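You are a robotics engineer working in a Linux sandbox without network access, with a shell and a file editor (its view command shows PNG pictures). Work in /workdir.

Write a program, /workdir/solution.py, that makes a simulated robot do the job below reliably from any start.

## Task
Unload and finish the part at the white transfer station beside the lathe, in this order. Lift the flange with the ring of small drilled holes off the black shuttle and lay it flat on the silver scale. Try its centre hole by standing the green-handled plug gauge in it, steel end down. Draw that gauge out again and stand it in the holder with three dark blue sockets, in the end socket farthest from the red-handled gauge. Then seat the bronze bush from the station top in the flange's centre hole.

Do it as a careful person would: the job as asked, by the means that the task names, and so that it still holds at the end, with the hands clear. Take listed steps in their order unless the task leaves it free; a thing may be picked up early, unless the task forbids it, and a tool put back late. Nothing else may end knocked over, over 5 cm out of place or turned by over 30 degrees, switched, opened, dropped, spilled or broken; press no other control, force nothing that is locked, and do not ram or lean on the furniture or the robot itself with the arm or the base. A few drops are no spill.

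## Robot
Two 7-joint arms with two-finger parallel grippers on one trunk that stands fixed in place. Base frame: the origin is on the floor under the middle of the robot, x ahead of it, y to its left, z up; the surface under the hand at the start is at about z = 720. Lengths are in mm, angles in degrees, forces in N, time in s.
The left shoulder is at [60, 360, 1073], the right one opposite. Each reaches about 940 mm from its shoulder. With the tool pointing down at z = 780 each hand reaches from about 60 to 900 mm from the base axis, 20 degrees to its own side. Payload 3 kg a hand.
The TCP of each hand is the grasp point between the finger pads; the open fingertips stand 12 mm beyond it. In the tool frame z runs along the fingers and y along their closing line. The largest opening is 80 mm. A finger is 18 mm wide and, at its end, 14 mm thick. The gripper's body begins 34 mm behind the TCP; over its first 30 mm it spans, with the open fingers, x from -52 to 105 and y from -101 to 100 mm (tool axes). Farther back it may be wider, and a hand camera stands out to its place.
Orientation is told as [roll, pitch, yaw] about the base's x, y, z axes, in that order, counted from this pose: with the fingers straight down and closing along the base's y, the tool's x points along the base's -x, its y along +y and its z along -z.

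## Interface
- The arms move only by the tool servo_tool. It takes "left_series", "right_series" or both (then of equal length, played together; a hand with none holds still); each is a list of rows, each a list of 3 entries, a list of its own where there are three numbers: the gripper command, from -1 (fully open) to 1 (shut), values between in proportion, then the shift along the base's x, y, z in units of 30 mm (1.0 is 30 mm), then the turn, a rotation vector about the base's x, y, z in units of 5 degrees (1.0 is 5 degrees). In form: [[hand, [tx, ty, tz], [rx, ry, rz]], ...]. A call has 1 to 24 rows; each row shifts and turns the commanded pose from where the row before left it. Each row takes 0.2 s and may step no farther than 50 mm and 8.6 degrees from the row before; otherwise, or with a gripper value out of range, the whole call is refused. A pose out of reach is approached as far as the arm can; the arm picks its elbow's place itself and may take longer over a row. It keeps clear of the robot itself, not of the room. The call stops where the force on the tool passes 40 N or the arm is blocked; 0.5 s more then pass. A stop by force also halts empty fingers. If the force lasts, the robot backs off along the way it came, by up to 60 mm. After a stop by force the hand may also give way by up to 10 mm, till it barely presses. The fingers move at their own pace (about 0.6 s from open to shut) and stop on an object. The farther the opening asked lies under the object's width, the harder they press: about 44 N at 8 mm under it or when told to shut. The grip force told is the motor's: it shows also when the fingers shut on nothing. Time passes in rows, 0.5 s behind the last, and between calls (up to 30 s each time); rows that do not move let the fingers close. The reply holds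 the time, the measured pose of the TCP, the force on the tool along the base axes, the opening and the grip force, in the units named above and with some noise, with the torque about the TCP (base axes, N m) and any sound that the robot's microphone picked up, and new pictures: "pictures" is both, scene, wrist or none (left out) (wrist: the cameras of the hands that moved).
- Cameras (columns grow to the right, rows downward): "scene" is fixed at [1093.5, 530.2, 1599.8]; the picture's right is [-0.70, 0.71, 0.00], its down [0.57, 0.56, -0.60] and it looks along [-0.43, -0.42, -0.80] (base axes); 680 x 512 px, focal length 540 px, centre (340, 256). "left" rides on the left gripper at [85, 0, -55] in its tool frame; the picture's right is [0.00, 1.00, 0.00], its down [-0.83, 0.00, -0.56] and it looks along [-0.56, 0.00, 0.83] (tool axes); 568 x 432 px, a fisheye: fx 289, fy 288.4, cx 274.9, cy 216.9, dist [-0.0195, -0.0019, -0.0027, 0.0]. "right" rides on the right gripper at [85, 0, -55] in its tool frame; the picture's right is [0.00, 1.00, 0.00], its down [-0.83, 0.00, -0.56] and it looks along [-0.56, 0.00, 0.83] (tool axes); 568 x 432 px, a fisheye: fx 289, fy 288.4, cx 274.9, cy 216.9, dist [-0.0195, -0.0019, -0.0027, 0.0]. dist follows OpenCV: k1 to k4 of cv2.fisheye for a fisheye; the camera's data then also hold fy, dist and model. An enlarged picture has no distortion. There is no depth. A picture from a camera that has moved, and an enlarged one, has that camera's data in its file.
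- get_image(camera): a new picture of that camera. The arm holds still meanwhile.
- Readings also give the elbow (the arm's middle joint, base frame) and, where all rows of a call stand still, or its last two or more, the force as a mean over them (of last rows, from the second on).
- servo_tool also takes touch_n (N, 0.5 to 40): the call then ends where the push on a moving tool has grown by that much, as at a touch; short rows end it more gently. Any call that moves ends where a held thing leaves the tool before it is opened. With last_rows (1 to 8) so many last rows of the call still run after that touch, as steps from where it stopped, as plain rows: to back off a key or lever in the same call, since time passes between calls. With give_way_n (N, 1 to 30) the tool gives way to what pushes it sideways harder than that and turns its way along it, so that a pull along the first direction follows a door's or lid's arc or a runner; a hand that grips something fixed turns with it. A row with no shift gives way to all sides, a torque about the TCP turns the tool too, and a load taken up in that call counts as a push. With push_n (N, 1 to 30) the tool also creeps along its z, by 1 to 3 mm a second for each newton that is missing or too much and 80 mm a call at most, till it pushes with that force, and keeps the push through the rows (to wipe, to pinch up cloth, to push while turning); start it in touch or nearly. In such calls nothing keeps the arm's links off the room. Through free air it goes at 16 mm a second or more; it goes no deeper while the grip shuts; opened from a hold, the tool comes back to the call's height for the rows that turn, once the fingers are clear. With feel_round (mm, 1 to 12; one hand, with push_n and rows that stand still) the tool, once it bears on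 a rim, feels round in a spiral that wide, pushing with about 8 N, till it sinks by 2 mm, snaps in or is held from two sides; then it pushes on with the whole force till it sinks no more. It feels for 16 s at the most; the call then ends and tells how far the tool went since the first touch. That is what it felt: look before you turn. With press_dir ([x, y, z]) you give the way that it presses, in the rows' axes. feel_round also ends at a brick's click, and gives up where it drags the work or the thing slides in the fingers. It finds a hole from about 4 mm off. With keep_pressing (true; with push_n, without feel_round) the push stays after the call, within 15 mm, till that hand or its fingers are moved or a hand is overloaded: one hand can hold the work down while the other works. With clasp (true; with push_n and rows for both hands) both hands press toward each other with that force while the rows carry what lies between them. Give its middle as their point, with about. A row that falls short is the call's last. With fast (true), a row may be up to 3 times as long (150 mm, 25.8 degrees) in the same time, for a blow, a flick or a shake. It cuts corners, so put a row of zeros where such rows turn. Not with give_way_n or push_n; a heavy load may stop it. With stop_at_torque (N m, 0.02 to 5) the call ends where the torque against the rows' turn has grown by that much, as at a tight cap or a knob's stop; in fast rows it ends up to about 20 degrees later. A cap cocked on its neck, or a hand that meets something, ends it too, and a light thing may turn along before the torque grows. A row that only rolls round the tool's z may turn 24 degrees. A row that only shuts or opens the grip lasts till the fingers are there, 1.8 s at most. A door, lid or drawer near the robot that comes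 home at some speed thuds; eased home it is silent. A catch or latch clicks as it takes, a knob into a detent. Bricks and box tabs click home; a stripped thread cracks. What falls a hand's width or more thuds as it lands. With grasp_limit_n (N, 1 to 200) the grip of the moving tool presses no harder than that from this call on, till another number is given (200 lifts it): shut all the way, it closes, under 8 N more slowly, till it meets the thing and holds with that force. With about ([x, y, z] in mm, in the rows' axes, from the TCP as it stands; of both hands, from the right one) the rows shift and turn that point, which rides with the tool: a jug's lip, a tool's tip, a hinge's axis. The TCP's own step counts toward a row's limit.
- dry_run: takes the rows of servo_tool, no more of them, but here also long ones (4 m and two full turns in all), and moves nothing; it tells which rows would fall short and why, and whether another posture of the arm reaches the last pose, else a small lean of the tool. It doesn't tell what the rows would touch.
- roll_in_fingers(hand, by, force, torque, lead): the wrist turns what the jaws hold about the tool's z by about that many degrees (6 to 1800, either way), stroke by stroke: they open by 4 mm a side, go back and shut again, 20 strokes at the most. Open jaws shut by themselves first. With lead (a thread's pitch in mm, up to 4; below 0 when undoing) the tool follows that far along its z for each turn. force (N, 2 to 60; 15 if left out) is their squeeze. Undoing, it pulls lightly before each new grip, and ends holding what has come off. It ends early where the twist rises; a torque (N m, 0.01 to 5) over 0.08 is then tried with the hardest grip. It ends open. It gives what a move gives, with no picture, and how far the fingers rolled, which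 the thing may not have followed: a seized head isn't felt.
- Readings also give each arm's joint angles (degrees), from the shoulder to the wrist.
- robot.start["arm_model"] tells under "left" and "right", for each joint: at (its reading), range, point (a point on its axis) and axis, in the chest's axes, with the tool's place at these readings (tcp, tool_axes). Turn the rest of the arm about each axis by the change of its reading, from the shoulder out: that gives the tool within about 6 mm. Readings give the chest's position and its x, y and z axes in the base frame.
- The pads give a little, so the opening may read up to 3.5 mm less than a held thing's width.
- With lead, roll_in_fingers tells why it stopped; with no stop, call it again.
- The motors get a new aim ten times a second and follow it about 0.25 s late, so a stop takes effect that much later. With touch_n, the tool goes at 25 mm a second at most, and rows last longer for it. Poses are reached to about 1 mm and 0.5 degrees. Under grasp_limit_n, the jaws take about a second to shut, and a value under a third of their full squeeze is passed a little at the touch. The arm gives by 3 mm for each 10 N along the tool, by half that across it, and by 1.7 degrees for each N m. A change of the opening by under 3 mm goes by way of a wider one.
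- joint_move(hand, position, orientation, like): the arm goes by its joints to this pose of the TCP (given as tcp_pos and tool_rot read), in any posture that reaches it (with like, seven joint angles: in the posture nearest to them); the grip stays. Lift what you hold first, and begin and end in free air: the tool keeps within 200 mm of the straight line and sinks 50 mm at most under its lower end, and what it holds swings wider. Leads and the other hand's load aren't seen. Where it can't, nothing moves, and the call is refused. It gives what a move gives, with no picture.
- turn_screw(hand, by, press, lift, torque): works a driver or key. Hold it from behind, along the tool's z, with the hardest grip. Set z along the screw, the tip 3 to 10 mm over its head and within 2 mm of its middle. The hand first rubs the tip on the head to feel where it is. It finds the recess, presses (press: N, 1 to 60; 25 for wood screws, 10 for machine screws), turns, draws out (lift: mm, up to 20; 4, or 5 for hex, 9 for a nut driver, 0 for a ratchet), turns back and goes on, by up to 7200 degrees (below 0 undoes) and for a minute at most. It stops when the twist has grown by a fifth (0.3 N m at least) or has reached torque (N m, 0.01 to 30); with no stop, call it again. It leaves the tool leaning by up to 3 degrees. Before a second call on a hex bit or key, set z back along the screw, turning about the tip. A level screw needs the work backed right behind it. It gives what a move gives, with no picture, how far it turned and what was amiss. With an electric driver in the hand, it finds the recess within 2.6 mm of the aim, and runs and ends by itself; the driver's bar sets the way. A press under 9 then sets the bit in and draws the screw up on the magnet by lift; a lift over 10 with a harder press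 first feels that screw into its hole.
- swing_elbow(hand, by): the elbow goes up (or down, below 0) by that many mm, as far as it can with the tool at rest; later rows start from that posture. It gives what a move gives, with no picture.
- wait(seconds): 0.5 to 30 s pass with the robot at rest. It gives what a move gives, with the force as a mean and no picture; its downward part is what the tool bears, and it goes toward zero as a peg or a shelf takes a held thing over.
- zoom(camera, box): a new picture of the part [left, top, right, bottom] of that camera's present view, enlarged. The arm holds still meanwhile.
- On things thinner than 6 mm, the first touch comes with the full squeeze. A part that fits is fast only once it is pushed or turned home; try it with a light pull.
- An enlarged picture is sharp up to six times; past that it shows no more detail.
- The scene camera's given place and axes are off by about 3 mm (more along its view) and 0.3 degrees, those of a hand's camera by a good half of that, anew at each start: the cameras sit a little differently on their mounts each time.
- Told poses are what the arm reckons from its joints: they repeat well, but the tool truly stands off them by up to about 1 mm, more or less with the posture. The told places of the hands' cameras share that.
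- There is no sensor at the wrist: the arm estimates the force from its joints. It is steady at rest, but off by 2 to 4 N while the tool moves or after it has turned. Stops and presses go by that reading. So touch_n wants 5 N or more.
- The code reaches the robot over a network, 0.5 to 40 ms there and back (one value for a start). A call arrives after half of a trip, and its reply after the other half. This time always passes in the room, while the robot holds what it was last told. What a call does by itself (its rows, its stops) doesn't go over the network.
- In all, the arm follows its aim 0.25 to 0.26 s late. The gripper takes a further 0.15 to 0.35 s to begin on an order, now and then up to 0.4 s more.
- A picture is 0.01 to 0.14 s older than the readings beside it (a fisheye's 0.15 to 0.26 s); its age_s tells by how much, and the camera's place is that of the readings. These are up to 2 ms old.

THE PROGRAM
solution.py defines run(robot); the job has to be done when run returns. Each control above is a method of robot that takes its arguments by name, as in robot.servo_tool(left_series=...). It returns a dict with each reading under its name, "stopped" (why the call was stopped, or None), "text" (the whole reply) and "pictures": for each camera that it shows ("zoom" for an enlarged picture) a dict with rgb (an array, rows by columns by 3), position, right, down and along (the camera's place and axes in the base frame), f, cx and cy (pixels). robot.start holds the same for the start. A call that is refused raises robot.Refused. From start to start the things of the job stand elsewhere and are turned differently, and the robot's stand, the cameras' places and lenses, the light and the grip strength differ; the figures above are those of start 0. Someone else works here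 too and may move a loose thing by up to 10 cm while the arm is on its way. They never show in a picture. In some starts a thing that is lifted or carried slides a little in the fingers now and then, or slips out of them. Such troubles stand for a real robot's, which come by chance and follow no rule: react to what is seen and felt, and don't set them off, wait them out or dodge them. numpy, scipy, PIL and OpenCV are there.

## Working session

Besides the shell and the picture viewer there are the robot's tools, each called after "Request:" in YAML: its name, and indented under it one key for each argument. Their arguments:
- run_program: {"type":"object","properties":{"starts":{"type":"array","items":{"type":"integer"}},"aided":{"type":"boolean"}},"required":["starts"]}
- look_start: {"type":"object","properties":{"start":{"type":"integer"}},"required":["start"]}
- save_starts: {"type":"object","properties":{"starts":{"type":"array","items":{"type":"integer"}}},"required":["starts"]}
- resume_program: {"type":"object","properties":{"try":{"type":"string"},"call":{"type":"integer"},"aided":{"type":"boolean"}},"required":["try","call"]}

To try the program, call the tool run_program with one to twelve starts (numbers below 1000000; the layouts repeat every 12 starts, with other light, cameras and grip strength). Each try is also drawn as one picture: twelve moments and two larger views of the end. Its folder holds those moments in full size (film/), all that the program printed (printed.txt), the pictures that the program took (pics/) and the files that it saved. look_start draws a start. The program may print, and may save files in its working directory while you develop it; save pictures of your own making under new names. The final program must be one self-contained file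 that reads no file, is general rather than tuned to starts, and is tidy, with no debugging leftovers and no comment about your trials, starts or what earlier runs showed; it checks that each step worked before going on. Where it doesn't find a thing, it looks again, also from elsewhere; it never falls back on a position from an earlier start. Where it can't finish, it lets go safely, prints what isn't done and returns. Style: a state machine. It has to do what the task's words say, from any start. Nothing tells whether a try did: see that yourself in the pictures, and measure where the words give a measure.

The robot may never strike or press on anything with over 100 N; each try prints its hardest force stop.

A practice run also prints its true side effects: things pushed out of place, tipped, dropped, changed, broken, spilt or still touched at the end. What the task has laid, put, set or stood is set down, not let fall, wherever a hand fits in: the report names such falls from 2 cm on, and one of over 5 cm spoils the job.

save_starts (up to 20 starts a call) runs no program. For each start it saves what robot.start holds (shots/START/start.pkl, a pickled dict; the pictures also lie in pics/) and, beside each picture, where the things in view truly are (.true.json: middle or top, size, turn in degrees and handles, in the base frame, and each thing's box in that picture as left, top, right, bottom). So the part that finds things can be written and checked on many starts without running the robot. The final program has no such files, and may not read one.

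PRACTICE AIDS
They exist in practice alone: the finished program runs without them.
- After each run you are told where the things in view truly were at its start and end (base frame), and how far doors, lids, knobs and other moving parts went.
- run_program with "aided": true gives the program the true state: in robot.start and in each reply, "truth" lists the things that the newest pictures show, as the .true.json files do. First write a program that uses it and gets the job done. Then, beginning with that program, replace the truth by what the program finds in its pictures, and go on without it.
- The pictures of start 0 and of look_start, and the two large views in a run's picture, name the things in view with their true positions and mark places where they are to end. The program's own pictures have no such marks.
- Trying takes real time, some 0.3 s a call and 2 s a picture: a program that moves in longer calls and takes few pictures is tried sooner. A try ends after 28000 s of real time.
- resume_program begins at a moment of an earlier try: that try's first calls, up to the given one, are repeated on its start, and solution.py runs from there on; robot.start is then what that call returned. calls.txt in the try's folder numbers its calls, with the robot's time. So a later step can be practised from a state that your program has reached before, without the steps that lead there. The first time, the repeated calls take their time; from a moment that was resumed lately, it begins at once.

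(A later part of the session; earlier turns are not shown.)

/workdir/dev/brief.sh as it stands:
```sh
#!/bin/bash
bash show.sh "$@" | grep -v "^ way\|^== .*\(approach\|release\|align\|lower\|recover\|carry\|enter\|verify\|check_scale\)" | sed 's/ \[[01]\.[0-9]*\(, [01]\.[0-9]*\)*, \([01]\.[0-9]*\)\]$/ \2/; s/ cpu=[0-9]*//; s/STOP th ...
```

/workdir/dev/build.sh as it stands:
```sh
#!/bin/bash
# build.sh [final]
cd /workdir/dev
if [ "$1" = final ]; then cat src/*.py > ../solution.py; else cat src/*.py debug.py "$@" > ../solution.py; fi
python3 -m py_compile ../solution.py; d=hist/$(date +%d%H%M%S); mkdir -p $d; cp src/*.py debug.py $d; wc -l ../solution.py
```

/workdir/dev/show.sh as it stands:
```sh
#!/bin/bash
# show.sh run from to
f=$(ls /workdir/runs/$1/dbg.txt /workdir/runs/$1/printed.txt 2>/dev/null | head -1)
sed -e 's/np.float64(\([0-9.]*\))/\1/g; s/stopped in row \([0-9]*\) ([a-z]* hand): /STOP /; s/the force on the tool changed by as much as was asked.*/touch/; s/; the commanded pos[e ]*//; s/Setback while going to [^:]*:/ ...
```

Request:
run_program:
  starts: [120,121,122,123,124,125,126,127,128,129,130,131]
  aided: false

```text
start 120: the program ran to its end; ended at 412 s after 258 calls; force stops 0; side effects: none; picture: runs/053_start120/film.png
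truly, at the start (base frame, mm): drilled flange middle [806.0, 382.0, 798.0], turned -45.0 degrees; parts scale middle [904.0, 144.0, 729.0], turned -105.0 degrees; green plug gauge middle [605.0, -26.0, 777.0], turned 162.0 degrees; drilled flange bore top [809.0, 379.0, 783.0], turned 11.0 degrees; left gauge socket top [515.0, -51.0, 728.0], turned -45.0 degrees; bronze bush middle [744.0, -181.0, 734.0], turned 104.0 degrees; red plug gauge middle [597.0, -133.0, 785.0], turned -46.0 degrees; gauge holder middle [556.0, -92.0, 736.0], turned -45.0 degrees
truly, at the end (base frame, mm): drilled flange middle [876.0, 154.0, 754.0], turned 80.0 degrees; parts scale middle [904.0, 144.0, 729.0], turned -105.0 degrees; green plug gauge middle [515.0, -50.0, 785.0], turned -17.0 degrees; drilled flange bore top [876.0, 154.0, 738.0], turned 135.0 degrees; left gauge socket top [515.0, -51.0, 728.0], turned -45.0 degrees; bronze bush middle [876.0, 154.0, 753.0], turned 54.0 degrees; shuttle middle [806.0, 382.0, 757.0], slid to 0.0 (shut 0.0, open 340.0)
truly, parts that move: shuttle slides from 0 (shut) to 340 (open) mm: 0 at the start, 0 to 0 on the way, 0 at the end; parts scale tare button slides from 0 (shut) to 2 (open) mm: -0 at the start, -0 to -0 on the way, -0 at the end; shuttle valve turns from -40 (shut) to 40 (open) degrees: -40 at the start, -40 to -40 on the way, -40 at the end; station air cock turns from 0 (shut) to 90 (open) degrees: 90 at the start, 90 to 90 on the way, 90 at the end
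cpu 41 {} ['The job is done.']

start 121: the program ran to its end; ended at 405 s after 277 calls; force stops 0; side effects: none; picture: runs/053_start121/film.png
truly, at the start (base frame, mm): drilled flange middle [840.0, 149.0, 798.0], turned -90.0 degrees; parts scale middle [783.0, -131.0, 729.0], turned -16.0 degrees; green plug gauge middle [324.0, 179.0, 777.0], turned 142.0 degrees; drilled flange bore top [840.0, 145.0, 783.0], turned -34.0 degrees; left gauge socket top [360.0, 95.0, 728.0], turned -90.0 degrees; bronze bush middle [437.0, -7.0, 734.0], turned 111.0 degrees; socket middle [340.0, 318.0, 734.0], turned -90.0 degrees; red plug gauge middle [360.0, -23.0, 785.0], turned -90.0 degrees; parts scale tare button middle [813.0, -229.0, 739.0], slid to -0.0 (shut 0.0, open 2.0); gauge holder middle [360.0, 37.0, 736.0], turned -90.0 degrees
truly, at the end (base frame, mm): drilled flange middle [832.0, -115.0, 754.0], turned -157.0 degrees; parts scale middle [831.0, -115.0, 729.0], turned -18.0 degrees; green plug gauge middle [360.0, 94.0, 785.0], turned -20.0 degrees; drilled flange bore top [832.0, -115.0, 738.0], turned -102.0 degrees; left gauge socket top [360.0, 95.0, 728.0], turned -90.0 degrees; bronze bush middle [832.0, -115.0, 753.0], turned -59.0 degrees
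truly, parts that move: parts scale tare button slides from 0 (shut) to 2 (open) mm: -0 at the start, -0 to -0 on the way, -0 at the end; shuttle slides from 0 (shut) to 340 (open) mm: 0 at the start, 0 to 0 on the way, 0 at the end; shuttle valve turns from -40 (shut) to 40 (open) degrees: -40 at the start, -40 to -40 on the way, -40 at the end; station air cock turns from 0 (shut) to 90 (open) degrees: 90 at the start, 90 to 90 on the way, 90 at the end
cpu 45 {'the scale is not where it was seen.': 1} ['The job is done.']

start 122: the program ran to its end; ended at 354 s after 246 calls; force stops 0; side effects: none; picture: runs/053_start122/film.png
truly, at the start (base frame, mm): drilled flange middle [840.0, 49.0, 798.0], turned -90.0 degrees; parts scale middle [797.0, -194.0, 729.0], turned -5.0 degrees; green plug gauge middle [381.0, 72.0, 777.0], turned -24.0 degrees; drilled flange bore top [840.0, 45.0, 783.0], turned -34.0 degrees; left gauge socket top [360.0, -25.0, 728.0], turned -90.0 degrees; bronze bush middle [435.0, -110.0, 734.0], turned 123.0 degrees; socket middle [340.0, 198.0, 734.0], turned -90.0 degrees; parts scale tare button middle [845.0, -284.0, 739.0], slid to -0.0 (shut 0.0, open 2.0); red plug gauge middle [360.0, -143.0, 785.0], turned -90.0 degrees
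truly, at the end (base frame, mm): drilled flange middle [787.0, -199.0, 754.0], turned -75.0 degrees; parts scale middle [797.0, -194.0, 729.0], turned -5.0 degrees; green plug gauge middle [359.0, -25.0, 785.0], turned 0.0 degrees; drilled flange bore top [787.0, -199.0, 738.0], turned -20.0 degrees; left gauge socket top [360.0, -25.0, 728.0], turned -90.0 degrees; bronze bush middle [787.0, -199.0, 753.0], turned 4.0 degrees
truly, parts that move: parts scale tare button slides from 0 (shut) to 2 (open) mm: -0 at the start, -0 to -0 on the way, -0 at the end; shuttle slides from 0 (shut) to 340 (open) mm: 0 at the start, 0 to 0 on the way, 0 at the end; shuttle valve turns from -40 (shut) to 40 (open) degrees: -40 at the start, -40 to -40 on the way, -40 at the end; station air cock turns from 0 (shut) to 90 (open) degrees: 90 at the start, 90 to 90 on the way, 90 at the end
cpu 37 {} ['The job is done.']

start 123: the program ran to its end; ended at 538 s after 337 calls; force stops 0; side effects: none; picture: runs/053_start123/film.png
truly, at the start (base frame, mm): drilled flange middle [771.0, 346.0, 798.0], turned -45.0 degrees; parts scale middle [875.0, 97.0, 729.0], turned 8.0 degrees; green plug gauge middle [356.0, 23.0, 777.0], turned 120.0 degrees; drilled flange bore top [774.0, 343.0, 783.0], turned 11.0 degrees; left gauge socket top [480.0, -86.0, 728.0], turned -45.0 degrees; bronze bush middle [733.0, -176.0, 734.0], turned -73.0 degrees; red plug gauge middle [562.0, -168.0, 785.0], turned -46.0 degrees; gauge holder middle [521.0, -127.0, 736.0], turned -45.0 degrees; shuttle middle [770.0, 347.0, 757.0], slid to 0.0 (shut 0.0, open 340.0); socket middle [310.0, 56.0, 734.0], turned -45.0 degrees
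truly, at the end (base frame, mm): drilled flange middle [859.0, 99.0, 754.0], turned 73.0 degrees; parts scale middle [875.0, 97.0, 729.0], turned 8.0 degrees; green plug gauge middle [480.0, -86.0, 785.0], turned 25.0 degrees; drilled flange bore top [859.0, 99.0, 738.0], turned 128.0 degrees; left gauge socket top [480.0, -86.0, 728.0], turned -45.0 degrees; bronze bush middle [859.0, 99.0, 753.0], turned -12.0 degrees; shuttle middle [770.0, 347.0, 757.0], slid to 0.0 (shut 0.0, open 340.0)
truly, parts that move: shuttle slides from 0 (shut) to 340 (open) mm: 0 at the start, 0 to 0 on the way, 0 at the end; parts scale tare button slides from 0 (shut) to 2 (open) mm: -0 at the start, -0 to -0 on the way, -0 at the end; shuttle valve turns from -40 (shut) to 40 (open) degrees: -40 at the start, -40 to -40 on the way, -40 at the end; station air cock turns from 0 (shut) to 90 (open) degrees: 90 at the start, 90 to 90 on the way, 90 at the end
cpu 70 {'the arm did not get through (stopped in row 15 (right hand):': 1, 'the bush or something near it is not where it was seen.': 1} ['The job is done.']

start 124: the program ran to its end; ended at 337 s after 243 calls; force stops 0; side effects: none; picture: runs/053_start124/film.png
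truly, at the start (base frame, mm): drilled flange middle [790.0, -301.0, 798.0], turned -90.0 degrees; parts scale middle [628.0, -551.0, 729.0], turned 62.0 degrees; green plug gauge middle [335.0, -220.0, 777.0], turned 151.0 degrees; drilled flange bore top [790.0, -305.0, 783.0], turned -34.0 degrees; left gauge socket top [310.0, -364.0, 728.0], turned -90.0 degrees; bronze bush middle [444.0, -407.0, 734.0], turned 84.0 degrees; red plug gauge middle [310.0, -482.0, 785.0], turned -90.0 degrees; gauge holder middle [310.0, -422.0, 736.0], turned -90.0 degrees; socket middle [290.0, -140.0, 734.0], turned -90.0 degrees
truly, at the end (base frame, mm): drilled flange middle [691.0, -539.0, 754.0], turned 136.0 degrees; parts scale middle [690.0, -533.0, 729.0], turned 65.0 degrees; green plug gauge middle [310.0, -365.0, 785.0], turned 80.0 degrees; drilled flange bore top [691.0, -539.0, 738.0], turned -169.0 degrees; left gauge socket top [310.0, -364.0, 728.0], turned -90.0 degrees; bronze bush middle [692.0, -539.0, 753.0], turned 84.0 degrees; red plug gauge middle [310.0, -482.0, 785.0], turned -90.0 degrees; parts scale tare button middle [791.0, -520.0, 739.0], slid to -0.0 (shut 0.0, open 2.0); gauge holder middle [310.0, -422.0, 736.0], turned -90.0 degrees
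truly, parts that move: parts scale tare button slides from 0 (shut) to 2 (open) mm: -0 at the start, -0 to -0 on the way, -0 at the end; shuttle slides from 0 (shut) to 340 (open) mm: 0 at the start, 0 to 0 on the way, 0 at the end; station air cock turns from 0 (shut) to 90 (open) degrees: 90 at the start, 90 to 90 on the way, 90 at the end; shuttle valve turns from -40 (shut) to 40 (open) degrees: -40 at the start, -40 to -40 on the way, -40 at the end
cpu 40 {'the scale is not where it was seen.': 1} ['The job is done.']

start 125: the program ran to its end; ended at 312 s after 219 calls; force stops 0; side effects: none; picture: runs/053_start125/film.png
truly, at the start (base frame, mm): drilled flange middle [790.0, -301.0, 798.0], turned -90.0 degrees; parts scale middle [790.0, -547.0, 729.0], turned -121.0 degrees; green plug gauge middle [375.0, -416.0, 777.0], turned -3.0 degrees; drilled flange bore top [790.0, -305.0, 783.0], turned -34.0 degrees; left gauge socket top [310.0, -375.0, 728.0], turned -90.0 degrees; bronze bush middle [303.0, -649.0, 734.0], turned 18.0 degrees; red plug gauge middle [310.0, -492.0, 785.0], turned -90.0 degrees; socket middle [290.0, -152.0, 734.0], turned -90.0 degrees; gauge holder middle [310.0, -433.0, 736.0], turned -90.0 degrees; parts scale tare button middle [688.0, -549.0, 739.0], slid to -0.0 (shut 0.0, open 2.0)
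truly, at the end (base frame, mm): drilled flange middle [787.0, -548.0, 754.0], turned -92.0 degrees; parts scale middle [790.0, -547.0, 729.0], turned -121.0 degrees; green plug gauge middle [310.0, -375.0, 785.0], turned -120.0 degrees; drilled flange bore top [787.0, -548.0, 738.0], turned -37.0 degrees; left gauge socket top [310.0, -375.0, 728.0], turned -90.0 degrees; bronze bush middle [788.0, -548.0, 753.0], turned -41.0 degrees; parts scale tare button middle [688.0, -549.0, 739.0], slid to -0.0 (shut 0.0, open 2.0); red plug gauge middle [310.0, -492.0, 785.0], turned -90.0 degrees; gauge holder middle [310.0, -433.0, 736.0], turned -90.0 degrees
truly, parts that move: parts scale tare button slides from 0 (shut) to 2 (open) mm: -0 at the start, -0 to -0 on the way, -0 at the end; shuttle slides from 0 (shut) to 340 (open) mm: 0 at the start, 0 to 0 on the way, 0 at the end; jog handwheel turns from 0 (shut) to 360 (open) degrees: 0 at the start, 0 to 0 on the way, 0 at the end; lathe mode switch turns from -50 (shut) to 50 (open) degrees: 50 at the start, 50 to 50 on the way, 50 at the end; shuttle valve turns from -40 (shut) to 40 (open) degrees: -40 at the start, -40 to -40 on the way, -40 at the end; station air cock turns from 0 (shut) to 90 (open) degrees: 90 at the start, 90 to 90 on the way, 90 at the end
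cpu 34 {} ['The job is done.']

start 126: the program ran to its end; ended at 364 s after 241 calls; force stops 0; side effects: none; picture: runs/053_start126/film.png
truly, at the start (base frame, mm): drilled flange middle [771.0, 346.0, 798.0], turned -45.0 degrees; parts scale middle [882.0, 168.0, 729.0], turned 126.0 degrees; green plug gauge middle [407.0, 35.0, 777.0], turned -46.0 degrees; drilled flange bore top [774.0, 343.0, 783.0], turned 11.0 degrees; left gauge socket top [457.0, -19.0, 728.0], turned -45.0 degrees; bronze bush middle [658.0, -46.0, 734.0], turned 33.0 degrees; red plug gauge middle [540.0, -101.0, 785.0], turned -45.0 degrees; gauge holder middle [498.0, -60.0, 736.0], turned -45.0 degrees; shuttle middle [771.0, 347.0, 757.0], slid to 0.0 (shut 0.0, open 340.0)
truly, at the end (base frame, mm): drilled flange middle [882.0, 167.0, 754.0], turned 79.0 degrees; parts scale middle [882.0, 168.0, 729.0], turned 126.0 degrees; green plug gauge middle [457.0, -18.0, 785.0], turned -155.0 degrees; drilled flange bore top [882.0, 167.0, 738.0], turned 134.0 degrees; left gauge socket top [457.0, -19.0, 728.0], turned -45.0 degrees; bronze bush middle [882.0, 167.0, 753.0], turned 88.0 degrees; shuttle middle [771.0, 347.0, 757.0], slid to 0.0 (shut 0.0, open 340.0)
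truly, parts that move: shuttle slides from 0 (shut) to 340 (open) mm: 0 at the start, 0 to 0 on the way, 0 at the end; parts scale tare button slides from 0 (shut) to 2 (open) mm: -0 at the start, -0 to -0 on the way, -0 at the end; shuttle valve turns from -40 (shut) to 40 (open) degrees: -40 at the start, -40 to -40 on the way, -40 at the end; station air cock turns from 0 (shut) to 90 (open) degrees: 90 at the start, 90 to 90 on the way, 90 at the end
cpu 39 {} ['The job is done.']

start 127: the program ran to its end; ended at 327 s after 220 calls; force stops 0; side effects: none; picture: runs/053_start127/film.png
truly, at the start (base frame, mm): drilled flange middle [771.0, 346.0, 798.0], turned -45.0 degrees; parts scale middle [928.0, 151.0, 729.0], turned 129.0 degrees; green plug gauge middle [324.0, 58.0, 777.0], turned -6.0 degrees; drilled flange bore top [774.0, 343.0, 783.0], turned 11.0 degrees; left gauge socket top [468.0, -29.0, 728.0], turned -45.0 degrees; bronze bush middle [395.0, 19.0, 734.0], turned -76.0 degrees; red plug gauge middle [550.0, -112.0, 785.0], turned -45.0 degrees; gauge holder middle [509.0, -70.0, 736.0], turned -45.0 degrees; shuttle middle [771.0, 347.0, 757.0], slid to 0.0 (shut 0.0, open 340.0)
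truly, at the end (base frame, mm): drilled flange middle [876.0, 157.0, 754.0], turned 85.0 degrees; parts scale middle [928.0, 151.0, 729.0], turned 129.0 degrees; green plug gauge middle [468.0, -29.0, 785.0], turned -95.0 degrees; drilled flange bore top [876.0, 157.0, 738.0], turned 140.0 degrees; left gauge socket top [468.0, -29.0, 728.0], turned -45.0 degrees; bronze bush middle [876.0, 157.0, 753.0], turned -132.0 degrees; shuttle middle [771.0, 347.0, 757.0], slid to 0.0 (shut 0.0, open 340.0)
truly, parts that move: shuttle slides from 0 (shut) to 340 (open) mm: 0 at the start, 0 to 0 on the way, 0 at the end; parts scale tare button slides from 0 (shut) to 2 (open) mm: -0 at the start, -0 to -0 on the way, -0 at the end; station air cock turns from 0 (shut) to 90 (open) degrees: 90 at the start, 90 to 90 on the way, 90 at the end; shuttle valve turns from -40 (shut) to 40 (open) degrees: -40 at the start, -40 to -40 on the way, -40 at the end
cpu 38 {} ['The job is done.']

start 128: the program ran to its end; ended at 329 s after 227 calls; force stops 0; side effects: none; picture: runs/053_start128/film.png
truly, at the start (base frame, mm): drilled flange middle [840.0, 149.0, 798.0], turned -90.0 degrees; parts scale middle [756.0, -110.0, 729.0], turned 156.0 degrees; green plug gauge middle [357.0, 176.0, 777.0], turned 44.0 degrees; drilled flange bore top [840.0, 145.0, 783.0], turned -34.0 degrees; left gauge socket top [360.0, 106.0, 728.0], turned -90.0 degrees; bronze bush middle [390.0, -195.0, 734.0], turned 70.0 degrees; red plug gauge middle [360.0, -12.0, 785.0], turned -90.0 degrees; socket middle [340.0, 329.0, 734.0], turned -90.0 degrees; gauge holder middle [360.0, 48.0, 736.0], turned -90.0 degrees; parts scale tare button middle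 [741.0, -9.0, 739.0], slid to -0.0 (shut 0.0, open 2.0)
truly, at the end (base frame, mm): drilled flange middle [752.0, -115.0, 754.0], turned -123.0 degrees; parts scale middle [756.0, -110.0, 729.0], turned 156.0 degrees; green plug gauge middle [360.0, 107.0, 785.0], turned 80.0 degrees; drilled flange bore top [752.0, -115.0, 738.0], turned -68.0 degrees; left gauge socket top [360.0, 106.0, 728.0], turned -90.0 degrees; bronze bush middle [752.0, -115.0, 753.0], turned 50.0 degrees
truly, parts that move: parts scale tare button slides from 0 (shut) to 2 (open) mm: -0 at the start, -0 to -0 on the way, -0 at the end; shuttle slides from 0 (shut) to 340 (open) mm: 0 at the start, 0 to 0 on the way, 0 at the end; shuttle valve turns from -40 (shut) to 40 (open) degrees: -40 at the start, -40 to -40 on the way, -40 at the end; station air cock turns from 0 (shut) to 90 (open) degrees: 90 at the start, 90 to 90 on the way, 90 at the end
cpu 40 {} ['The job is done.']

start 129: the program ran to its end; ended at 388 s after 263 calls; force stops 0; side effects: none; picture: runs/053_start129/film.png
truly, at the start (base frame, mm): drilled flange middle [771.0, 346.0, 798.0], turned -45.0 degrees; parts scale middle [810.0, 101.0, 729.0], turned 109.0 degrees; green plug gauge middle [356.0, 101.0, 777.0], turned 7.0 degrees; drilled flange bore top [774.0, 343.0, 783.0], turned 11.0 degrees; left gauge socket top [468.0, -29.0, 728.0], turned -45.0 degrees; bronze bush middle [603.0, -47.0, 734.0], turned -150.0 degrees; red plug gauge middle [551.0, -112.0, 785.0], turned -45.0 degrees; gauge holder middle [509.0, -70.0, 736.0], turned -45.0 degrees; socket middle [296.0, 115.0, 734.0], turned -45.0 degrees
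truly, at the end (base frame, mm): drilled flange middle [807.0, 105.0, 754.0], turned -37.0 degrees; parts scale middle [810.0, 99.0, 729.0], turned 108.0 degrees; green plug gauge middle [468.0, -29.0, 785.0], turned -16.0 degrees; drilled flange bore top [807.0, 105.0, 738.0], turned 18.0 degrees; left gauge socket top [468.0, -29.0, 728.0], turned -45.0 degrees; bronze bush middle [807.0, 105.0, 753.0], turned -106.0 degrees; shuttle middle [770.0, 347.0, 757.0], slid to 0.1 (shut 0.0, open 340.0)
truly, parts that move: shuttle slides from 0 (shut) to 340 (open) mm: 0 at the start, 0 to 0.1 on the way, 0.1 at the end; parts scale tare button slides from 0 (shut) to 2 (open) mm: -0 at the start, -0 to -0 on the way, -0 at the end; station air cock turns from 0 (shut) to 90 (open) degrees: 90 at the start, 90 to 90 on the way, 90 at the end; shuttle valve turns from -40 (shut) to 40 (open) degrees: -40 at the start, -40 to -40 on the way, -40 at the end
cpu 54 {'the flange is not in the fingers.': 2, 'a finger landed on the flange.': 1, 'the bush stands on the edge of the bore.': 1} ['The job is done.']

start 130: the program ran to its end; ended at 317 s after 220 calls; force stops 0; side effects: none; picture: runs/053_start130/film.png
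truly, at the start (base frame, mm): drilled flange middle [840.0, 149.0, 798.0], turned -90.0 degrees; parts scale middle [716.0, -42.0, 729.0], turned 69.0 degrees; green plug gauge middle [350.0, 192.0, 777.0], turned 29.0 degrees; drilled flange bore top [840.0, 145.0, 783.0], turned -34.0 degrees; left gauge socket top [328.0, 50.0, 728.0], turned -90.0 degrees; bronze bush middle [599.0, -205.0, 734.0], turned 24.0 degrees; red plug gauge middle [328.0, -66.0, 785.0], turned -91.0 degrees; socket middle [308.0, 270.0, 734.0], turned -90.0 degrees
truly, at the end (base frame, mm): drilled flange middle [712.0, -43.0, 754.0], turned -161.0 degrees; parts scale middle [716.0, -42.0, 729.0], turned 69.0 degrees; green plug gauge middle [328.0, 50.0, 785.0], turned -21.0 degrees; drilled flange bore top [712.0, -43.0, 738.0], turned -106.0 degrees; left gauge socket top [328.0, 50.0, 728.0], turned -90.0 degrees; bronze bush middle [712.0, -43.0, 753.0], turned 44.0 degrees
truly, parts that move: shuttle slides from 0 (shut) to 340 (open) mm: 0 at the start, 0 to 0 on the way, 0 at the end; parts scale tare button slides from 0 (shut) to 2 (open) mm: -0 at the start, -0 to -0 on the way, -0 at the end; station air cock turns from 0 (shut) to 90 (open) degrees: 90 at the start, 90 to 90 on the way, 90 at the end; shuttle valve turns from -40 (shut) to 40 (open) degrees: -40 at the start, -40 to -40 on the way, -40 at the end
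cpu 39 {'a finger landed on the flange.': 1} ['The job is done.']

start 131: the program ran to its end; ended at 995 s after 602 calls; force stops 1, the hardest at 40 N; side effects: none; picture: runs/053_start131/film.png
truly, at the start (base frame, mm): drilled flange middle [840.0, 149.0, 798.0], turned -90.0 degrees; parts scale middle [798.0, -116.0, 729.0], turned -76.0 degrees; green plug gauge middle [357.0, 186.0, 777.0], turned -169.0 degrees; drilled flange bore top [840.0, 145.0, 783.0], turned -34.0 degrees; left gauge socket top [360.0, 111.0, 728.0], turned -90.0 degrees; bronze bush middle [437.0, -166.0, 734.0], turned -159.0 degrees; red plug gauge middle [360.0, -7.0, 785.0], turned -90.0 degrees; parts scale tare button middle [727.0, -190.0, 739.0], slid to -0.0 (shut 0.0, open 2.0); gauge holder middle [360.0, 53.0, 736.0], turned -90.0 degrees; socket middle [340.0, 335.0, 734.0], turned -90.0 degrees; shuttle middle [840.0, 150.0, 757.0], slid to 0.0 (shut 0.0, open 340.0)
truly, at the end (base frame, mm): drilled flange middle [796.0, -121.0, 754.0], turned -110.0 degrees; parts scale middle [799.0, -116.0, 729.0], turned -76.0 degrees; green plug gauge middle [360.0, 111.0, 785.0], turned -60.0 degrees; drilled flange bore top [796.0, -121.0, 738.0], turned -55.0 degrees; left gauge socket top [360.0, 111.0, 728.0], turned -90.0 degrees; bronze bush middle [795.0, -121.0, 753.0], turned -149.0 degrees
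truly, parts that move: parts scale tare button slides from 0 (shut) to 2 (open) mm: -0 at the start, -0 to -0 on the way, -0 at the end; shuttle slides from 0 (shut) to 340 (open) mm: 0 at the start, 0 to 0 on the way, 0 at the end; shuttle valve turns from -40 (shut) to 40 (open) degrees: -40 at the start, -40 to -40 on the way, -40 at the end; station air cock turns from 0 (shut) to 90 (open) degrees: 90 at the start, 90 to 90 on the way, 90 at the end
cpu 179 {'the flange is not in the fingers.': 2, 'the green gauge is not in the fingers.': 6, 'the green gauge stands on the edge of the bore.': 1, 'the green gauge does not go down.': 1} ['The job is done.']
```

```bash
cd /workdir/dev; grep -n -B12 -A8 "did not get through" ../runs/053_start123/dbg.txt | cut -c1-260; echo; W=170 bash brief.sh 053_start131
```

```text
101-== #140 t=212 cpu=32 approach [bush -> flange] right at [ 733.2 -175.4  974.4   -0.1    0.2  -24.9] w 80.0
102-    route right [739, -187, 856, 0, 25, -18] [734, -176, 782, 0, 28, -25] room 15 (0.2s)
103-    inspect #143 bush [ 734.  -175.9  734. ] tilt 0.0 [0.98]
104-== #143 t=218 cpu=32 grip [bush -> flange] right at [ 734.  -176.7  782.     0.    27.7  -24.5] w 51.9
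105-      #147 right touch_n=10.0 [ 734.  -176.1  737.    -0.1   28.   -24.9] F [ 0.7 -0.9  1.8] w 51.9  
106-      #148 right grasp_limit_n=8.0 [ 734.1 -176.   737.1    0.    28.   -24.8] F [ 0.6 -0.6  1.4] w 34.8  
107-== #148 t=228 cpu=32 lift [bush -> flange] right at [ 734.1 -176.   737.1    0.    28.   -24.8] w 34.8
108-    hold #152 [-0.1 -0.1 17.  -0.  28.  -0. ] bush [ 734.3 -175.7  749.8] tilt 0.1 [1.0, 1.0]
109-== #152 t=230 cpu=33 carry [bush -> flange] right at [ 734.2 -175.7  752.8   -0.1   28.   -24.9] w 34.8
110-    way right hold [-0.1 17.  28. ] pick [734, -176, 753, 0, 28, -25] put [659, 8, 737, 0, 28, 80] None 0 cost 36 of 1 (0.4s)
111-    route right [801, -257, 787, 0, 0, -33] [721, -156, 1006, 0, 0, 90] [585, 31, 879, 0, 0, 8] [652, 53, 778, 0, 0, 73] [657, 28, 753, 0, 0, 80] room 12 (2.2s)
112-      #154 right  [ 745.1 -185.4  939.4    0.1    0.2   53.9] F [-0.7 -1.6 -0.1] w 29.9 stopped in row 15 (right hand): the held thing left the tool; the commanded pose is now the measured one 
113:Setback while going to seat the bush in the flange: the arm did not get through (stopped in row 15 (right hand): the held thing left the tool; the commanded pose is now the measured one).
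114-== #154 t=242 cpu=36 recover [bush -> flange] right at [ 745.1 -185.4  939.4    0.1    0.2   53.9] w 29.9
115-== #154 t=242 cpu=36 carry [bush -> flange] right at [ 745.1 -185.4  939.4    0.1    0.2   53.9] w 29.9
116-    way right hold [-0.1 17.  28. ] pick [745, -185, 939, 0, 0, 54] put [659, 8, 737, 0, 28, 80] None 0 cost 35 of 1 (0.4s)
117-    route right [652, -71, 953, 0, 0, 37] [648, 87, 878, 0, 0, 65] [657, 28, 753, 0, 0, 80] room 14 (0.4s)
118-    hold #160 [ 3.5  0.  19.3 -0.   0.1 -0. ] bush [ 695.6 -129.7  942. ] tilt 0.1 [0.19, 0.29, 0.96]
119-    way right hold [ 0.  19.3  0.1] pick [698, -128, 946, 0, 0, 46] put [662, 6, 739, 0, 0, -30] None 0 cost 35 of 1 (0.7s)
120-    route right [662, 7, 966, 0, 0, -30] [662, 7, 755, 0, 0, -30] room 14 (0.0s)
121-== #162 t=259 cpu=41 align [bush -> flange] right at [663.    6.7 756.3   0.   -0.1 -29.8] w 29.9

== #0 t=0 survey [flange -> scale] left at [582.7 273.6 1089.2 0. 0. 0. ] w 79.9
 review #11: scale [799.1 -118.7 729. ] tilt 0.0 g1.6
 review #11: red gauge [359.5 -11.5 785.5] tilt 0.0 g1.4
 review #11: G [358.4 181.3 777.5] tilt 0.0 g1.3
 review #11: holder [361.1 48.6 736.5] tilt 0.0 g1.3
 review #11: bush [438.2 -171.4 734. ] tilt 0.0 g1.6
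== #11 t=12 locate [flange -> scale] left at [578.9 47.6 975.3 -0.2 -0.1 -89.5] w 79.9
 inspect #18 flange [840.3 147.9 798.6] tilt 15.0 [0.93]
== #18 t=28 grip [flange -> scale] left at [788.2 149.7 849.5 -0.6 -14.7 -90. ] w 79.9
 #21 left 10.0 [788.6 149.5 803.1 -0.1 -15. -90.1] F [0. 1.5 -0.7] w 79.9 
== #23 t=36 lift [flange -> scale] left at [788.1 149.6 802.8 -0.1 -15. -89.8] w 75.1
 hold #26 [-1.3 -52.1 21. -0. 0. -0. ] flange [840.2 147. 850.2] tilt 14.9 0.94
 hold #33 [-1.5 -52.5 21. 0. 0. -0. ] flange [811.7 52.8 833.2] tilt 9.3 0.96
 hold #36 [-2.3 -52.5 21. 0. 0. -0. ] flange [761.4 -99.6 805.1] tilt 0.7 0.95
 scale ok [0.9]
 #42 left 10 [718.4 -75.7 758.4 0.9 0. -116.5] F [-3. 1.7 5.7] w 75.1 
 review #48: scale [798.6 -118.5 729. ] tilt 0.0 g1.3
 inspect #48 flange [764.2 -100.2 754. ] tilt 0.0 0.81
== #48 t=69 locate [flange -> scale] left at [711.3 -54.5 977.3 0.4 0.3 -41.6] w 79.9
 inspect #60 flange [763.4 -98.5 754. ] tilt 0.0 [0.92]
== #60 t=90 grip [flange -> scale] right at [764.4 -149.7 803.8 -0. -0.1 -0.1] w 79.9
 #65 right 10.0 [763.2 -150. 759.7 0. -0.1 -0.1] F [0.7 -0.8 0.5] w 79.9 
== #67 t=100 lift [flange -> scale] right at [763.4 -150.2 760. 0.1 0. 0.5] w 75.1
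 #68 right [762.9 -149.4 789.2 -0.2 0.3 0.1] F [-0.1 0. 0.8] w 0.0 OUT 
SETBACK the flange is not in the fingers.
== #69 t=104 locate [flange -> scale] right at [763. -149.5 789.2 -0.2 0.3 0.1] w 79.9
 review #72: flange [761.6 -79.1 754. ] tilt 0.0 g1.0
 inspect #76 flange [761.2 -79.5 754. ] tilt 0.0 [0.91]
== #76 t=117 grip [flange -> scale] right at [762.5 -131.5 803.8 -0.1 0.1 -0. ] w 79.9
 #80 right 10.0 [760.5 -131. 758.8 0.3 -0.1 0. ] F [-0.3 0. 0.8] w 79.9 
== #82 t=125 lift [flange -> scale] right at [760.7 -130.8 759. 0.4 -0.1 0.1] w 75.1
 #83 right [760.2 -131. 794.7 0.1 -0.3 0. ] F [0.2 -0.5 0.6] w 0.0 OUT 
SETBACK the flange is not in the fingers.
== #84 t=129 locate [flange -> scale] right at [760.5 -130.9 794.2 0.1 -0.3 0. ] w 79.9
 review #87: flange [761.8 -81. 754. ] tilt 0.0 g1.0
 inspect #91 flange [761.3 -79.7 754. ] tilt 0.0 [0.92]
== #91 t=142 grip [flange -> scale] right at [716.5 -53.5 803.9 -0.1 0.2 60.2] w 79.9
 #95 right 10.0 [716.9 -53.8 759.8 -0.1 -0.3 60.2] F [0.4 -1.1 -0.7] w 79.9 
== #97 t=151 lift [flange -> scale] right at [716.7 -54. 759.8 -0. -0.3 60. ] w 75.1
 hold #100 [-0.9 51.1 21. -0. 0. 0. ] flange [761.1 -78.6 808.4] tilt 0.4 0.97
 hold #104 [-1.1 50.9 21. -0. 0. -0. ] flange [769.9 -87.5 808.7] tilt 0.2 0.95
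 hold #107 [-1. 51. 21.9 -0. -0.4 0. ] flange [798.7 -115.7 808.2] tilt 0.3 0.95
 scale ok [0.9]
 #111 right 10 [752.2 -93.5 759.4 -0.6 -0.3 63.4] F [-1.5 0.1 -5.3] w 75.1 STOP touch
 review #116: scale [797.9 -115.8 729. ] tilt 0.0 g1.1
 inspect #116 flange [799.7 -115.3 754. ] tilt 0.0 [0.92]
Done: lay the flange on the scale.
== #116 t=174 locate [G -> flange] right at [799. -116.2 974.7 0.4 -0.5 63.5] w 79.9
 review #122: G [357. 186.9 777.5] tilt 0.0 g1.1
 review #125: holder [359.6 54.4 736.5] tilt 0.0 g0.8
 inspect #126 G [357.2 186.9 777.5] tilt 0.0 [0.92]
== #126 t=189 grip [G -> flange] right at [357.6 186.5 856.6 0.6 19.7 67.3] w 43.9
 #130 right 10.0 [357.5 187.2 811.7 0.1 20.2 67.1] F [0.8 -1.2 1.2] w 43.9 
== #131 t=198 lift [G -> flange] right at [357.5 187.3 811.9 0.1 20.2 67.1] w 15.6
 hold #135 [0.7 -0.1 92. -0. 20. -0. ] G [356.7 186.2 831.4] tilt 0.2 0.9
 #136 right [549. 55.1 883.2 0. 20.1 85.7] F [1. -1. 1.] w 0.0 OUT 
SETBACK the G is not in the fingers.
== #137 t=210 locate [G -> flange] right at [548.6 56.3 883.3 0.1 20.1 85.7] w 43.4
 review #138: G [448.8 -50.4 731.1] tilt 97.7 g2.5
 review #151: G [450.2 -50.4 732.6] tilt 90.7 g1.1
 review #158: G [446.9 -48.2 734.9] tilt 94.3 g0.4
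 inspect #159 G [450.8 -52.8 730.2] tilt 94.8 0.85
== #159 t=251 grip [G -> flange] left at [418. -20.3 788. -11.5 -0.1 -49.9] w 43.9
 #164 left 10.0 [418.2 -21.9 740.8 -12.1 0.2 -50.9] F [1.7 -0.5 -0.3] w 43.9 
== #165 t=261 lift [G -> flange] left at [418.4 -22. 741. -12. -0.2 -50.9] w 29.3
 hold #171 [-8.6 3.3 11.4 0. -87.5 -0. ] G [444.2 -61.2 789.4] tilt 87.5 0.52
 hold #179 [-8.6 3.3 11.4 0. -87.5 -0. ] G [452.2 -56.1 850.9] tilt 87.7 0.54
 hold #186 [-7.8 0.6 12.1 -148.1 -89. 148.1] G [604.8 -0.2 786.1] tilt 97.3 0.63
 #187 left [564.1 -13.7 763.2 -0.5 2.4 10.3] F [-0.7 -1.4 3.3] w 0.0 OUT 
SETBACK the G is not in the fingers.
== #188 t=327 locate [G -> flange] left at [564.3 -13.3 763.3 -0.4 2.5 10.3] w 43.7
 review #189: G [605.6 7.5 733.5] tilt 91.3 g2.4
 inspect #206 G [605.1 9.4 729.9] tilt 92.1 [0.87]
== #206 t=357 grip [G -> flange] right at [630.9 13.8 781.7 0.3 14.8 8. ] w 43.4
 #211 right 10.0 [632.1 13.6 734.5 0. 15. 8.5] F [0. 0.6 2.6] w 43.4 
== #212 t=367 swing_up [G -> flange] right at [632.4 13.7 734.4 0. 15. 8.6] w 17.0
 #213 right grasp_limit_n=6.0 [632.4 13.9 734.4 0. 15. 8.6] F [0.1 0.6 3.8] w 17.8 
 #214 right [616.3 10.6 788.7 0.6 15.4 8.8] F [-0.6 0.5 0.2] w 6.0 OUT 
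SETBACK the G is not in the fingers.
== #215 t=374 locate [G -> flange] right at [616.7 11. 789.1 0.5 15.3 8.7] w 44.2
 review #229: G [613.3 7.4 732.8] tilt 93.0 g1.0
 inspect #243 G [611.6 8.8 733.6] tilt 94.0 [0.95]
== #243 t=420 grip [G -> flange] right at [656.7 15.7 779.9 -0.3 0.1 8.7] w 44.2
 #247 right 10.0 [654.8 15.4 735.2 0.1 -0.3 8.3] F [-0.6 -1.6 1.7] w 44.2 
== #248 t=428 swing_up [G -> flange] right at [654.8 15.5 735.2 0.1 -0.3 8.3] w 15.4
 #249 right grasp_limit_n=6.0 [654.8 15.5 735.2 0.1 -0.3 8.3] F [-0.3 -1.8 2.3] w 15.6 
== #252 t=439 lift [G -> flange] right at [596.2 7.3 831.1 0. 0. 8.2] w 15.4
 hold #257 [-4.6 -0.2 110.5 0.1 -20.8 -0. ] G [582.3 5.2 834.5] tilt 20.8 0.84
 hold #262 [-4.5 -0.3 110.5 0.1 -20.8 -0. ] G [664.5 -42.6 863.5] tilt 13.2 0.87
 hold #267 [-4.3 -0.1 110.5 0.1 -20.8 -0. ] G [799.5 -114.9 849.6] tilt 0.2 0.83
 inspect #267 flange [800. -115.4 754. ] tilt 0.0 0.87
 hold #271 [-4.5 0. 110.5 0.1 -20.8 -0. ] G [799.8 -114.6 827.2] tilt 0.2 0.87
 inspect #271 flange [799.7 -115.7 754. ] tilt 0.0 [0.94]
SETBACK the G stands on the edge of the bore.
 hold #285 [-2.5 -0.1 106.7 -0.7 -20.2 0.3] G [799.5 -118.5 860.2] tilt 1.0 0.85
 hold #289 [-2.4 -0. 106.7 -0.7 -20.2 0.3] G [799.1 -115.8 851.3] tilt 0.5 0.86
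 inspect #289 flange [800.6 -116.9 754. ] tilt 0.0 [0.89]
 hold #294 [-2. -0.7 106.7 -0.3 -20.7 0.1] G [799.6 -117.5 827.7] tilt 0.7 0.87
 inspect #294 flange [800.6 -116.7 754. ] tilt 0.0 [0.95]
 #302 right 10 [803.7 -120.5 863.4 0.1 -20.9 49.9] F [0.4 1.6 -1.9] w 15.4 STOP touch
 #303 right 14 [803.6 -120.6 862.6 0.2 -21.1 49.9] F [-0.6 -0.1 0.7] w 15.4 STOP touch
 #304 right 19 [803.6 -119.9 861.9 -0.2 -21. 50. ] F [0.1 1.7 -0.8] w 15.4 STOP touch
SETBACK the G does not go down.
 hold #310 [-2.1 -0.2 106.7 -0.3 -20.7 0.1] G [804.5 -119.3 860. ] tilt 0.2 0.87
 hold #315 [-2.3 -0.5 106.9 -0.2 -21. 0.1] G [801.2 -117.8 849.2] tilt 0.8 0.88
 inspect #315 flange [804.4 -119.3 754. ] tilt 0.0 [0.87]
 hold #321 [-1.8 -0.6 106.9 -0.2 -21. 0.1] G [804.4 -119.2 827.5] tilt 0.3 0.87
 inspect #321 flange [804.2 -119.5 754. ] tilt 0.0 [0.91]
 #328 right 10 [801.2 -123. 862.9 -0.5 -21.4 100.6] F [0.3 -0.2 -0.9] w 15.4 STOP touch
 #329 right 14 [801.3 -122.6 862.4 -0.5 -21.3 100.2] F [2.1 -0.9 -0.3] w 15.4 STOP touch
 #330 right 19 [801.3 -123. 858.2 -0.5 -21.2 100.1] F [-0.7 0.2 -2. ] w 15.4 STOP touch
 inspect #336 G [799.7 -120.5 797.1] tilt 0.9 0.88
 inspect #336 flange [799.8 -119.7 754. ] tilt 0.0 [0.91]
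Done: stand the G in the flange's centre hole.
== #336 t=562 locate [G -> holder] right at [800.3 -122. 904.7 -0.2 -20.8 100.3] w 44.4
 inspect #339 G [799.5 -119.7 796.3] tilt 0.3 [0.99]
== #339 t=568 grip [G -> holder] right at [798.3 -119.1 876.9 0.8 21.4 115.2] w 44.4
 #343 right 10.0 [799.4 -119.5 830.6 0.4 20.1 115.1] F [0.5 -1.3 1.3] w 44.4 
== #344 t=576 lift [G -> holder] right at [799.5 -119.4 830.6 0.3 20.1 115. ] w 17.0
 hold #348 [-0.3 -0.2 92. -0. 20. 0. ] G [798.9 -119.6 850.2] tilt 0.4 0.84
 #350 right [512.1 31.8 884.4 0.3 20.1 112.4] F [-0.7 -0.7 -0.7] w 0.0 OUT 
SETBACK the G is not in the fingers.
== #351 t=589 locate [G -> holder] right at [513.7 30.3 884.2 0.4 20.2 112.3] w 43.4
 review #352: G [626.6 -103.6 731.9] tilt 97.0 g2.3
 review #357: scale [792.9 -114.7 729. ] tilt 0.0 g0.8
 review #357: now missing {'flange'}
 inspect #358 G [625.4 -102.9 732.9] tilt 94.8 [0.93]
== #358 t=609 grip [G -> holder] right at [638.7 -156.9 786.1 -11.9 -41.6 89.6] w 43.4
 #363 right 10.0 [637.9 -154.5 741.1 -12.2 -42.1 89.8] F [-0.3 0.3 -0.8] w 43.4 
 #364 right [639.7 -155.4 750.7 -12.9 -42.2 90.7] F [-1.4 0.6 4.5] w 0.0 STOP the force on the tool passed its limit at 40 N (the readings are from after the stop); the c
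SETBACK the G is not in the fingers.
== #366 t=623 locate [G -> holder] right at [638.8 -154.4 759.3 -12.7 -42.1 90.5] w 43.7
 review #367: flange [801.1 -119.8 754. ] tilt 0.0 g2.1
 review #367: G [654.4 -97.5 731.9] tilt 96.7 g2.2
 review #369: G [651.9 -98. 732. ] tilt 93.0 g1.1
 inspect #372 G [652.4 -98.3 733.4] tilt 94.2 [0.92]
== #372 t=642 grip [G -> holder] right at [637. -141. 786.1 -11.7 -26.9 111.6] w 43.7
 #376 right 10.0 [638.4 -141.1 741.4 -11.7 -26.9 111.6] F [-1.1 -0.5 1.1] w 43.7 
SETBACK the G is not in the fingers.
== #379 t=654 locate [G -> holder] right at [637.8 -141.3 761.6 -12.2 -26.9 111.8] w 43.9
 review #383: G [625.7 -99.2 732.7] tilt 93.2 g1.1
 review #391: G [628. -100.6 729.2] tilt 91.8 g0.5
 inspect #392 G [628. -100.7 729.1] tilt 91.5 [0.9]
== #392 t=683 grip [G -> holder] right at [620.8 -89.4 781.7 -0. 29.9 -49.3] w 43.9
 #395 right 10.0 [620.9 -91.4 735.2 0. 29.9 -49.8] F [0. -1.1 1. ] w 43.9 STOP touch
== #396 t=690 lift [G -> holder] right at [620.9 -91.4 735.2 -0.1 29.8 -49.9] w 15.4
 hold #400 [-3.8 -0.2 46. -1.6 -60.9 1.4] G [628.1 -100.3 785.7] tilt 90.7 0.8
 hold #408 [-4.4 0.3 46.9 -0.7 -65.6 0.6] G [632. -97.5 787.6] tilt 93.9 0.76
 hold #416 [-3.4 0. 47.5 0.8 -65.3 -0.8] G [611.2 -186.9 831.9] tilt 0.7 0.85
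 review #414: now missing {'flange'}
 #420 right 10 [610.5 -189.9 769.4 0.3 -65.2 59.7] F [-0.4 -0.3 -0.6] w 15.4 STOP touch
== #423 t=730 locate [G -> holder] right at [609.9 -190.5 814.7 0.3 -65.2 59.7] w 44.4
 review #430: flange [798.8 -119.3 754. ] tilt 0.0 g1.4
 inspect #433 G [612. -187.7 777.5] tilt 0.0 [0.97]
== #433 t=747 grip [G -> holder] right at [610.8 -188.2 856.9 -0.1 19.8 22. ] w 44.4
 #438 right 10.0 [613. -187.7 811.9 0.3 20.1 22.2] F [1.9 0.5 -0.7] w 44.4 
== #439 t=757 lift [G -> holder] right at [613.1 -187.8 811.9 0.3 20.1 22.2] w 17.5
 hold #444 [1. -0.1 104.5 -0.1 20. -0. ] G [611.1 -187.6 819.5] tilt 0.4 0.89
 hold #450 [1.5 0.1 104.5 -0.1 20. -0. ] G [442.6 13.3 1020.1] tilt 0.5 0.92
 hold #454 [1. 0.1 104.5 -0.1 20. -0. ] G [359.9 112.6 840. ] tilt 0.3 0.88
 inspect #455 holder [360.8 53.3 736.5] tilt 0.0 [0.9]
 hold #460 [1.1 -0.1 104.5 -0.1 20. -0. ] G [360.7 112.1 816.3] tilt 0.3 0.94
 inspect #461 holder [360.8 53.3 736.5] tilt 0.0 [0.88]
 #463 right 10 [361.5 111.7 833.2 0.1 19.8 20.1] F [0.2 -1.1 -0.4] w 17.3 STOP touch
 inspect #469 G [360.8 111.3 785.5] tilt 0.0 [0.97]
 inspect #470 holder [360.6 53.4 736.5] tilt 0.0 [0.89]
Done: stand the G in the holder.
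== #470 t=796 locate [bush -> flange] right at [361.7 111.2 879.7 0.1 19.8 20.1] w 44.4
 inspect #489 bush [436. -164.8 734. ] tilt 0.0 [0.88]
== #489 t=828 grip [bush -> flange] left at [436.5 -165.5 781. 0.3 -20. -259.7] w 51.6
 #494 left 10.0 [436.4 -165. 737. 0.3 -20. 100.3] F [0.1 -1. 1.3] w 51.6 
 #495 left grasp_limit_n=8.0 [436.6 -165.1 737.2 0.2 -20. 100.4] F [-0.6 -0.5 4.1] w 29.8 
== #495 t=839 lift [bush -> flange] left at [436.6 -165.1 737.2 0.2 -20. -259.6] w 29.8
 hold #499 [1.1 -1. 16.1 0.3 -20. -0.1] bush [435.5 -165.8 750.1] tilt 0.0 0.83
 hold #506 [-2.4 -1.5 19.7 0.1 0.1 -0.1] bush [615.4 -162.3 823.7] tilt 0.2 0.97
 hold #510 [-2.5 -1.4 19.7 0.1 0.1 -0.1] bush [609.7 -12.9 750.1] tilt 0.2 0.98
 #513 left 10 [613.3 -11.2 738.7 0.4 -0.2 -170. ] F [1.4 0.5 -0.6] w 29.8 STOP touch
== #516 t=872 locate [bush -> flange] left at [613.3 -10.6 783.9 0.4 -0.1 -170. ] w 51.8
 inspect #539 bush [613.2 -11.1 734. ] tilt 0.0 [0.95]
== #539 t=903 grip [bush -> flange] right at [611.7 -12.8 781.7 0.3 20.6 0.4] w 52.3
 #544 right 10.0 [613.3 -11.8 737.3 -0.3 19.7 -0.3] F [-0.3 -0.8 -0.7] w 52.3 
 #545 right grasp_limit_n=8.0 [613.3 -11.8 737.3 -0.2 19.7 -0.3] F [-0.4 -0.9 -0.8] w 29.8 
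== #545 t=914 lift [bush -> flange] right at [613.3 -11.8 737.3 -0.2 19.7 -0.3] w 29.8
 hold #549 [0. 0.2 17. -0. 20. -0. ] bush [612.7 -12.2 749.8] tilt 0.4 0.99
 hold #554 [0.1 0.3 17. -0. 20. -0. ] bush [676.1 -36.1 806.3] tilt 20.3 0.97
== #556 t=930 shift_grip [bush -> flange] right at [798.8 -119.3 797.4 0.2 20. -79.8] w 29.8
 hold #559 [-0.5 0.2 17. -0. 20. -0. ] bush [798.7 -119.7 794.4] tilt 0.2 0.96
 inspect #559 flange [799.6 -120.9 754. ] tilt 0.0 [0.89]
 #562 right 10.0 [804.4 -147. 781.4 0. 19.7 -80.3] F [-0.7 -0.9 2.9] w 29.8 
 hold #570 [0. 0.1 28.3 -0.1 19.7 -0.3] bush [803.7 -147.1 783.6] tilt 0.0 0.93
 inspect #570 flange [799.7 -121. 754. ] tilt 0.0 [0.96]
 hold #574 [0.4 0.2 28.3 -0.1 19.7 -0.3] bush [799. -121.1 784.1] tilt 0.0 0.91
 inspect #574 flange [799.6 -120.6 754. ] tilt 0.0 [0.88]
 #581 right 10 [795.6 -122.7 778.7 0.1 19.3 -80.6] F [-0.7 -0.3 -0.6] w 35.0 STOP touch
== #583 t=967 press_home [bush -> flange] right at [795.7 -122.7 780.1 0.1 19.3 -80.6] w 52.1
 #587 right 14 [796.8 -126.1 781.9 0.3 19.3 -80.5] F [1.2 0.5 1.1] w 12.0 STOP touch
 #588 right 20 [797.2 -126. 781.6 0.6 19.4 -80.5] F [-3.5 -1. 14.3] w 12.5 
 inspect #594 bush [795.5 -122.4 753. ] tilt 0.0 [0.98]
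 inspect #594 flange [795.3 -122.1 754. ] tilt 0.0 [0.93]
Done: seat the bush in the flange.
== #594 t=983 finish [bush -> flange] right at [796. -126.5 816. 0.2 19.3 -80.6] w 79.7
The job is done.
```

```bash
cd /workdir/dev; bash build.sh final; cp ../solution.py final_054.py; awk 'length>120' ../solution.py
```

```text
2122 ../solution.py
```

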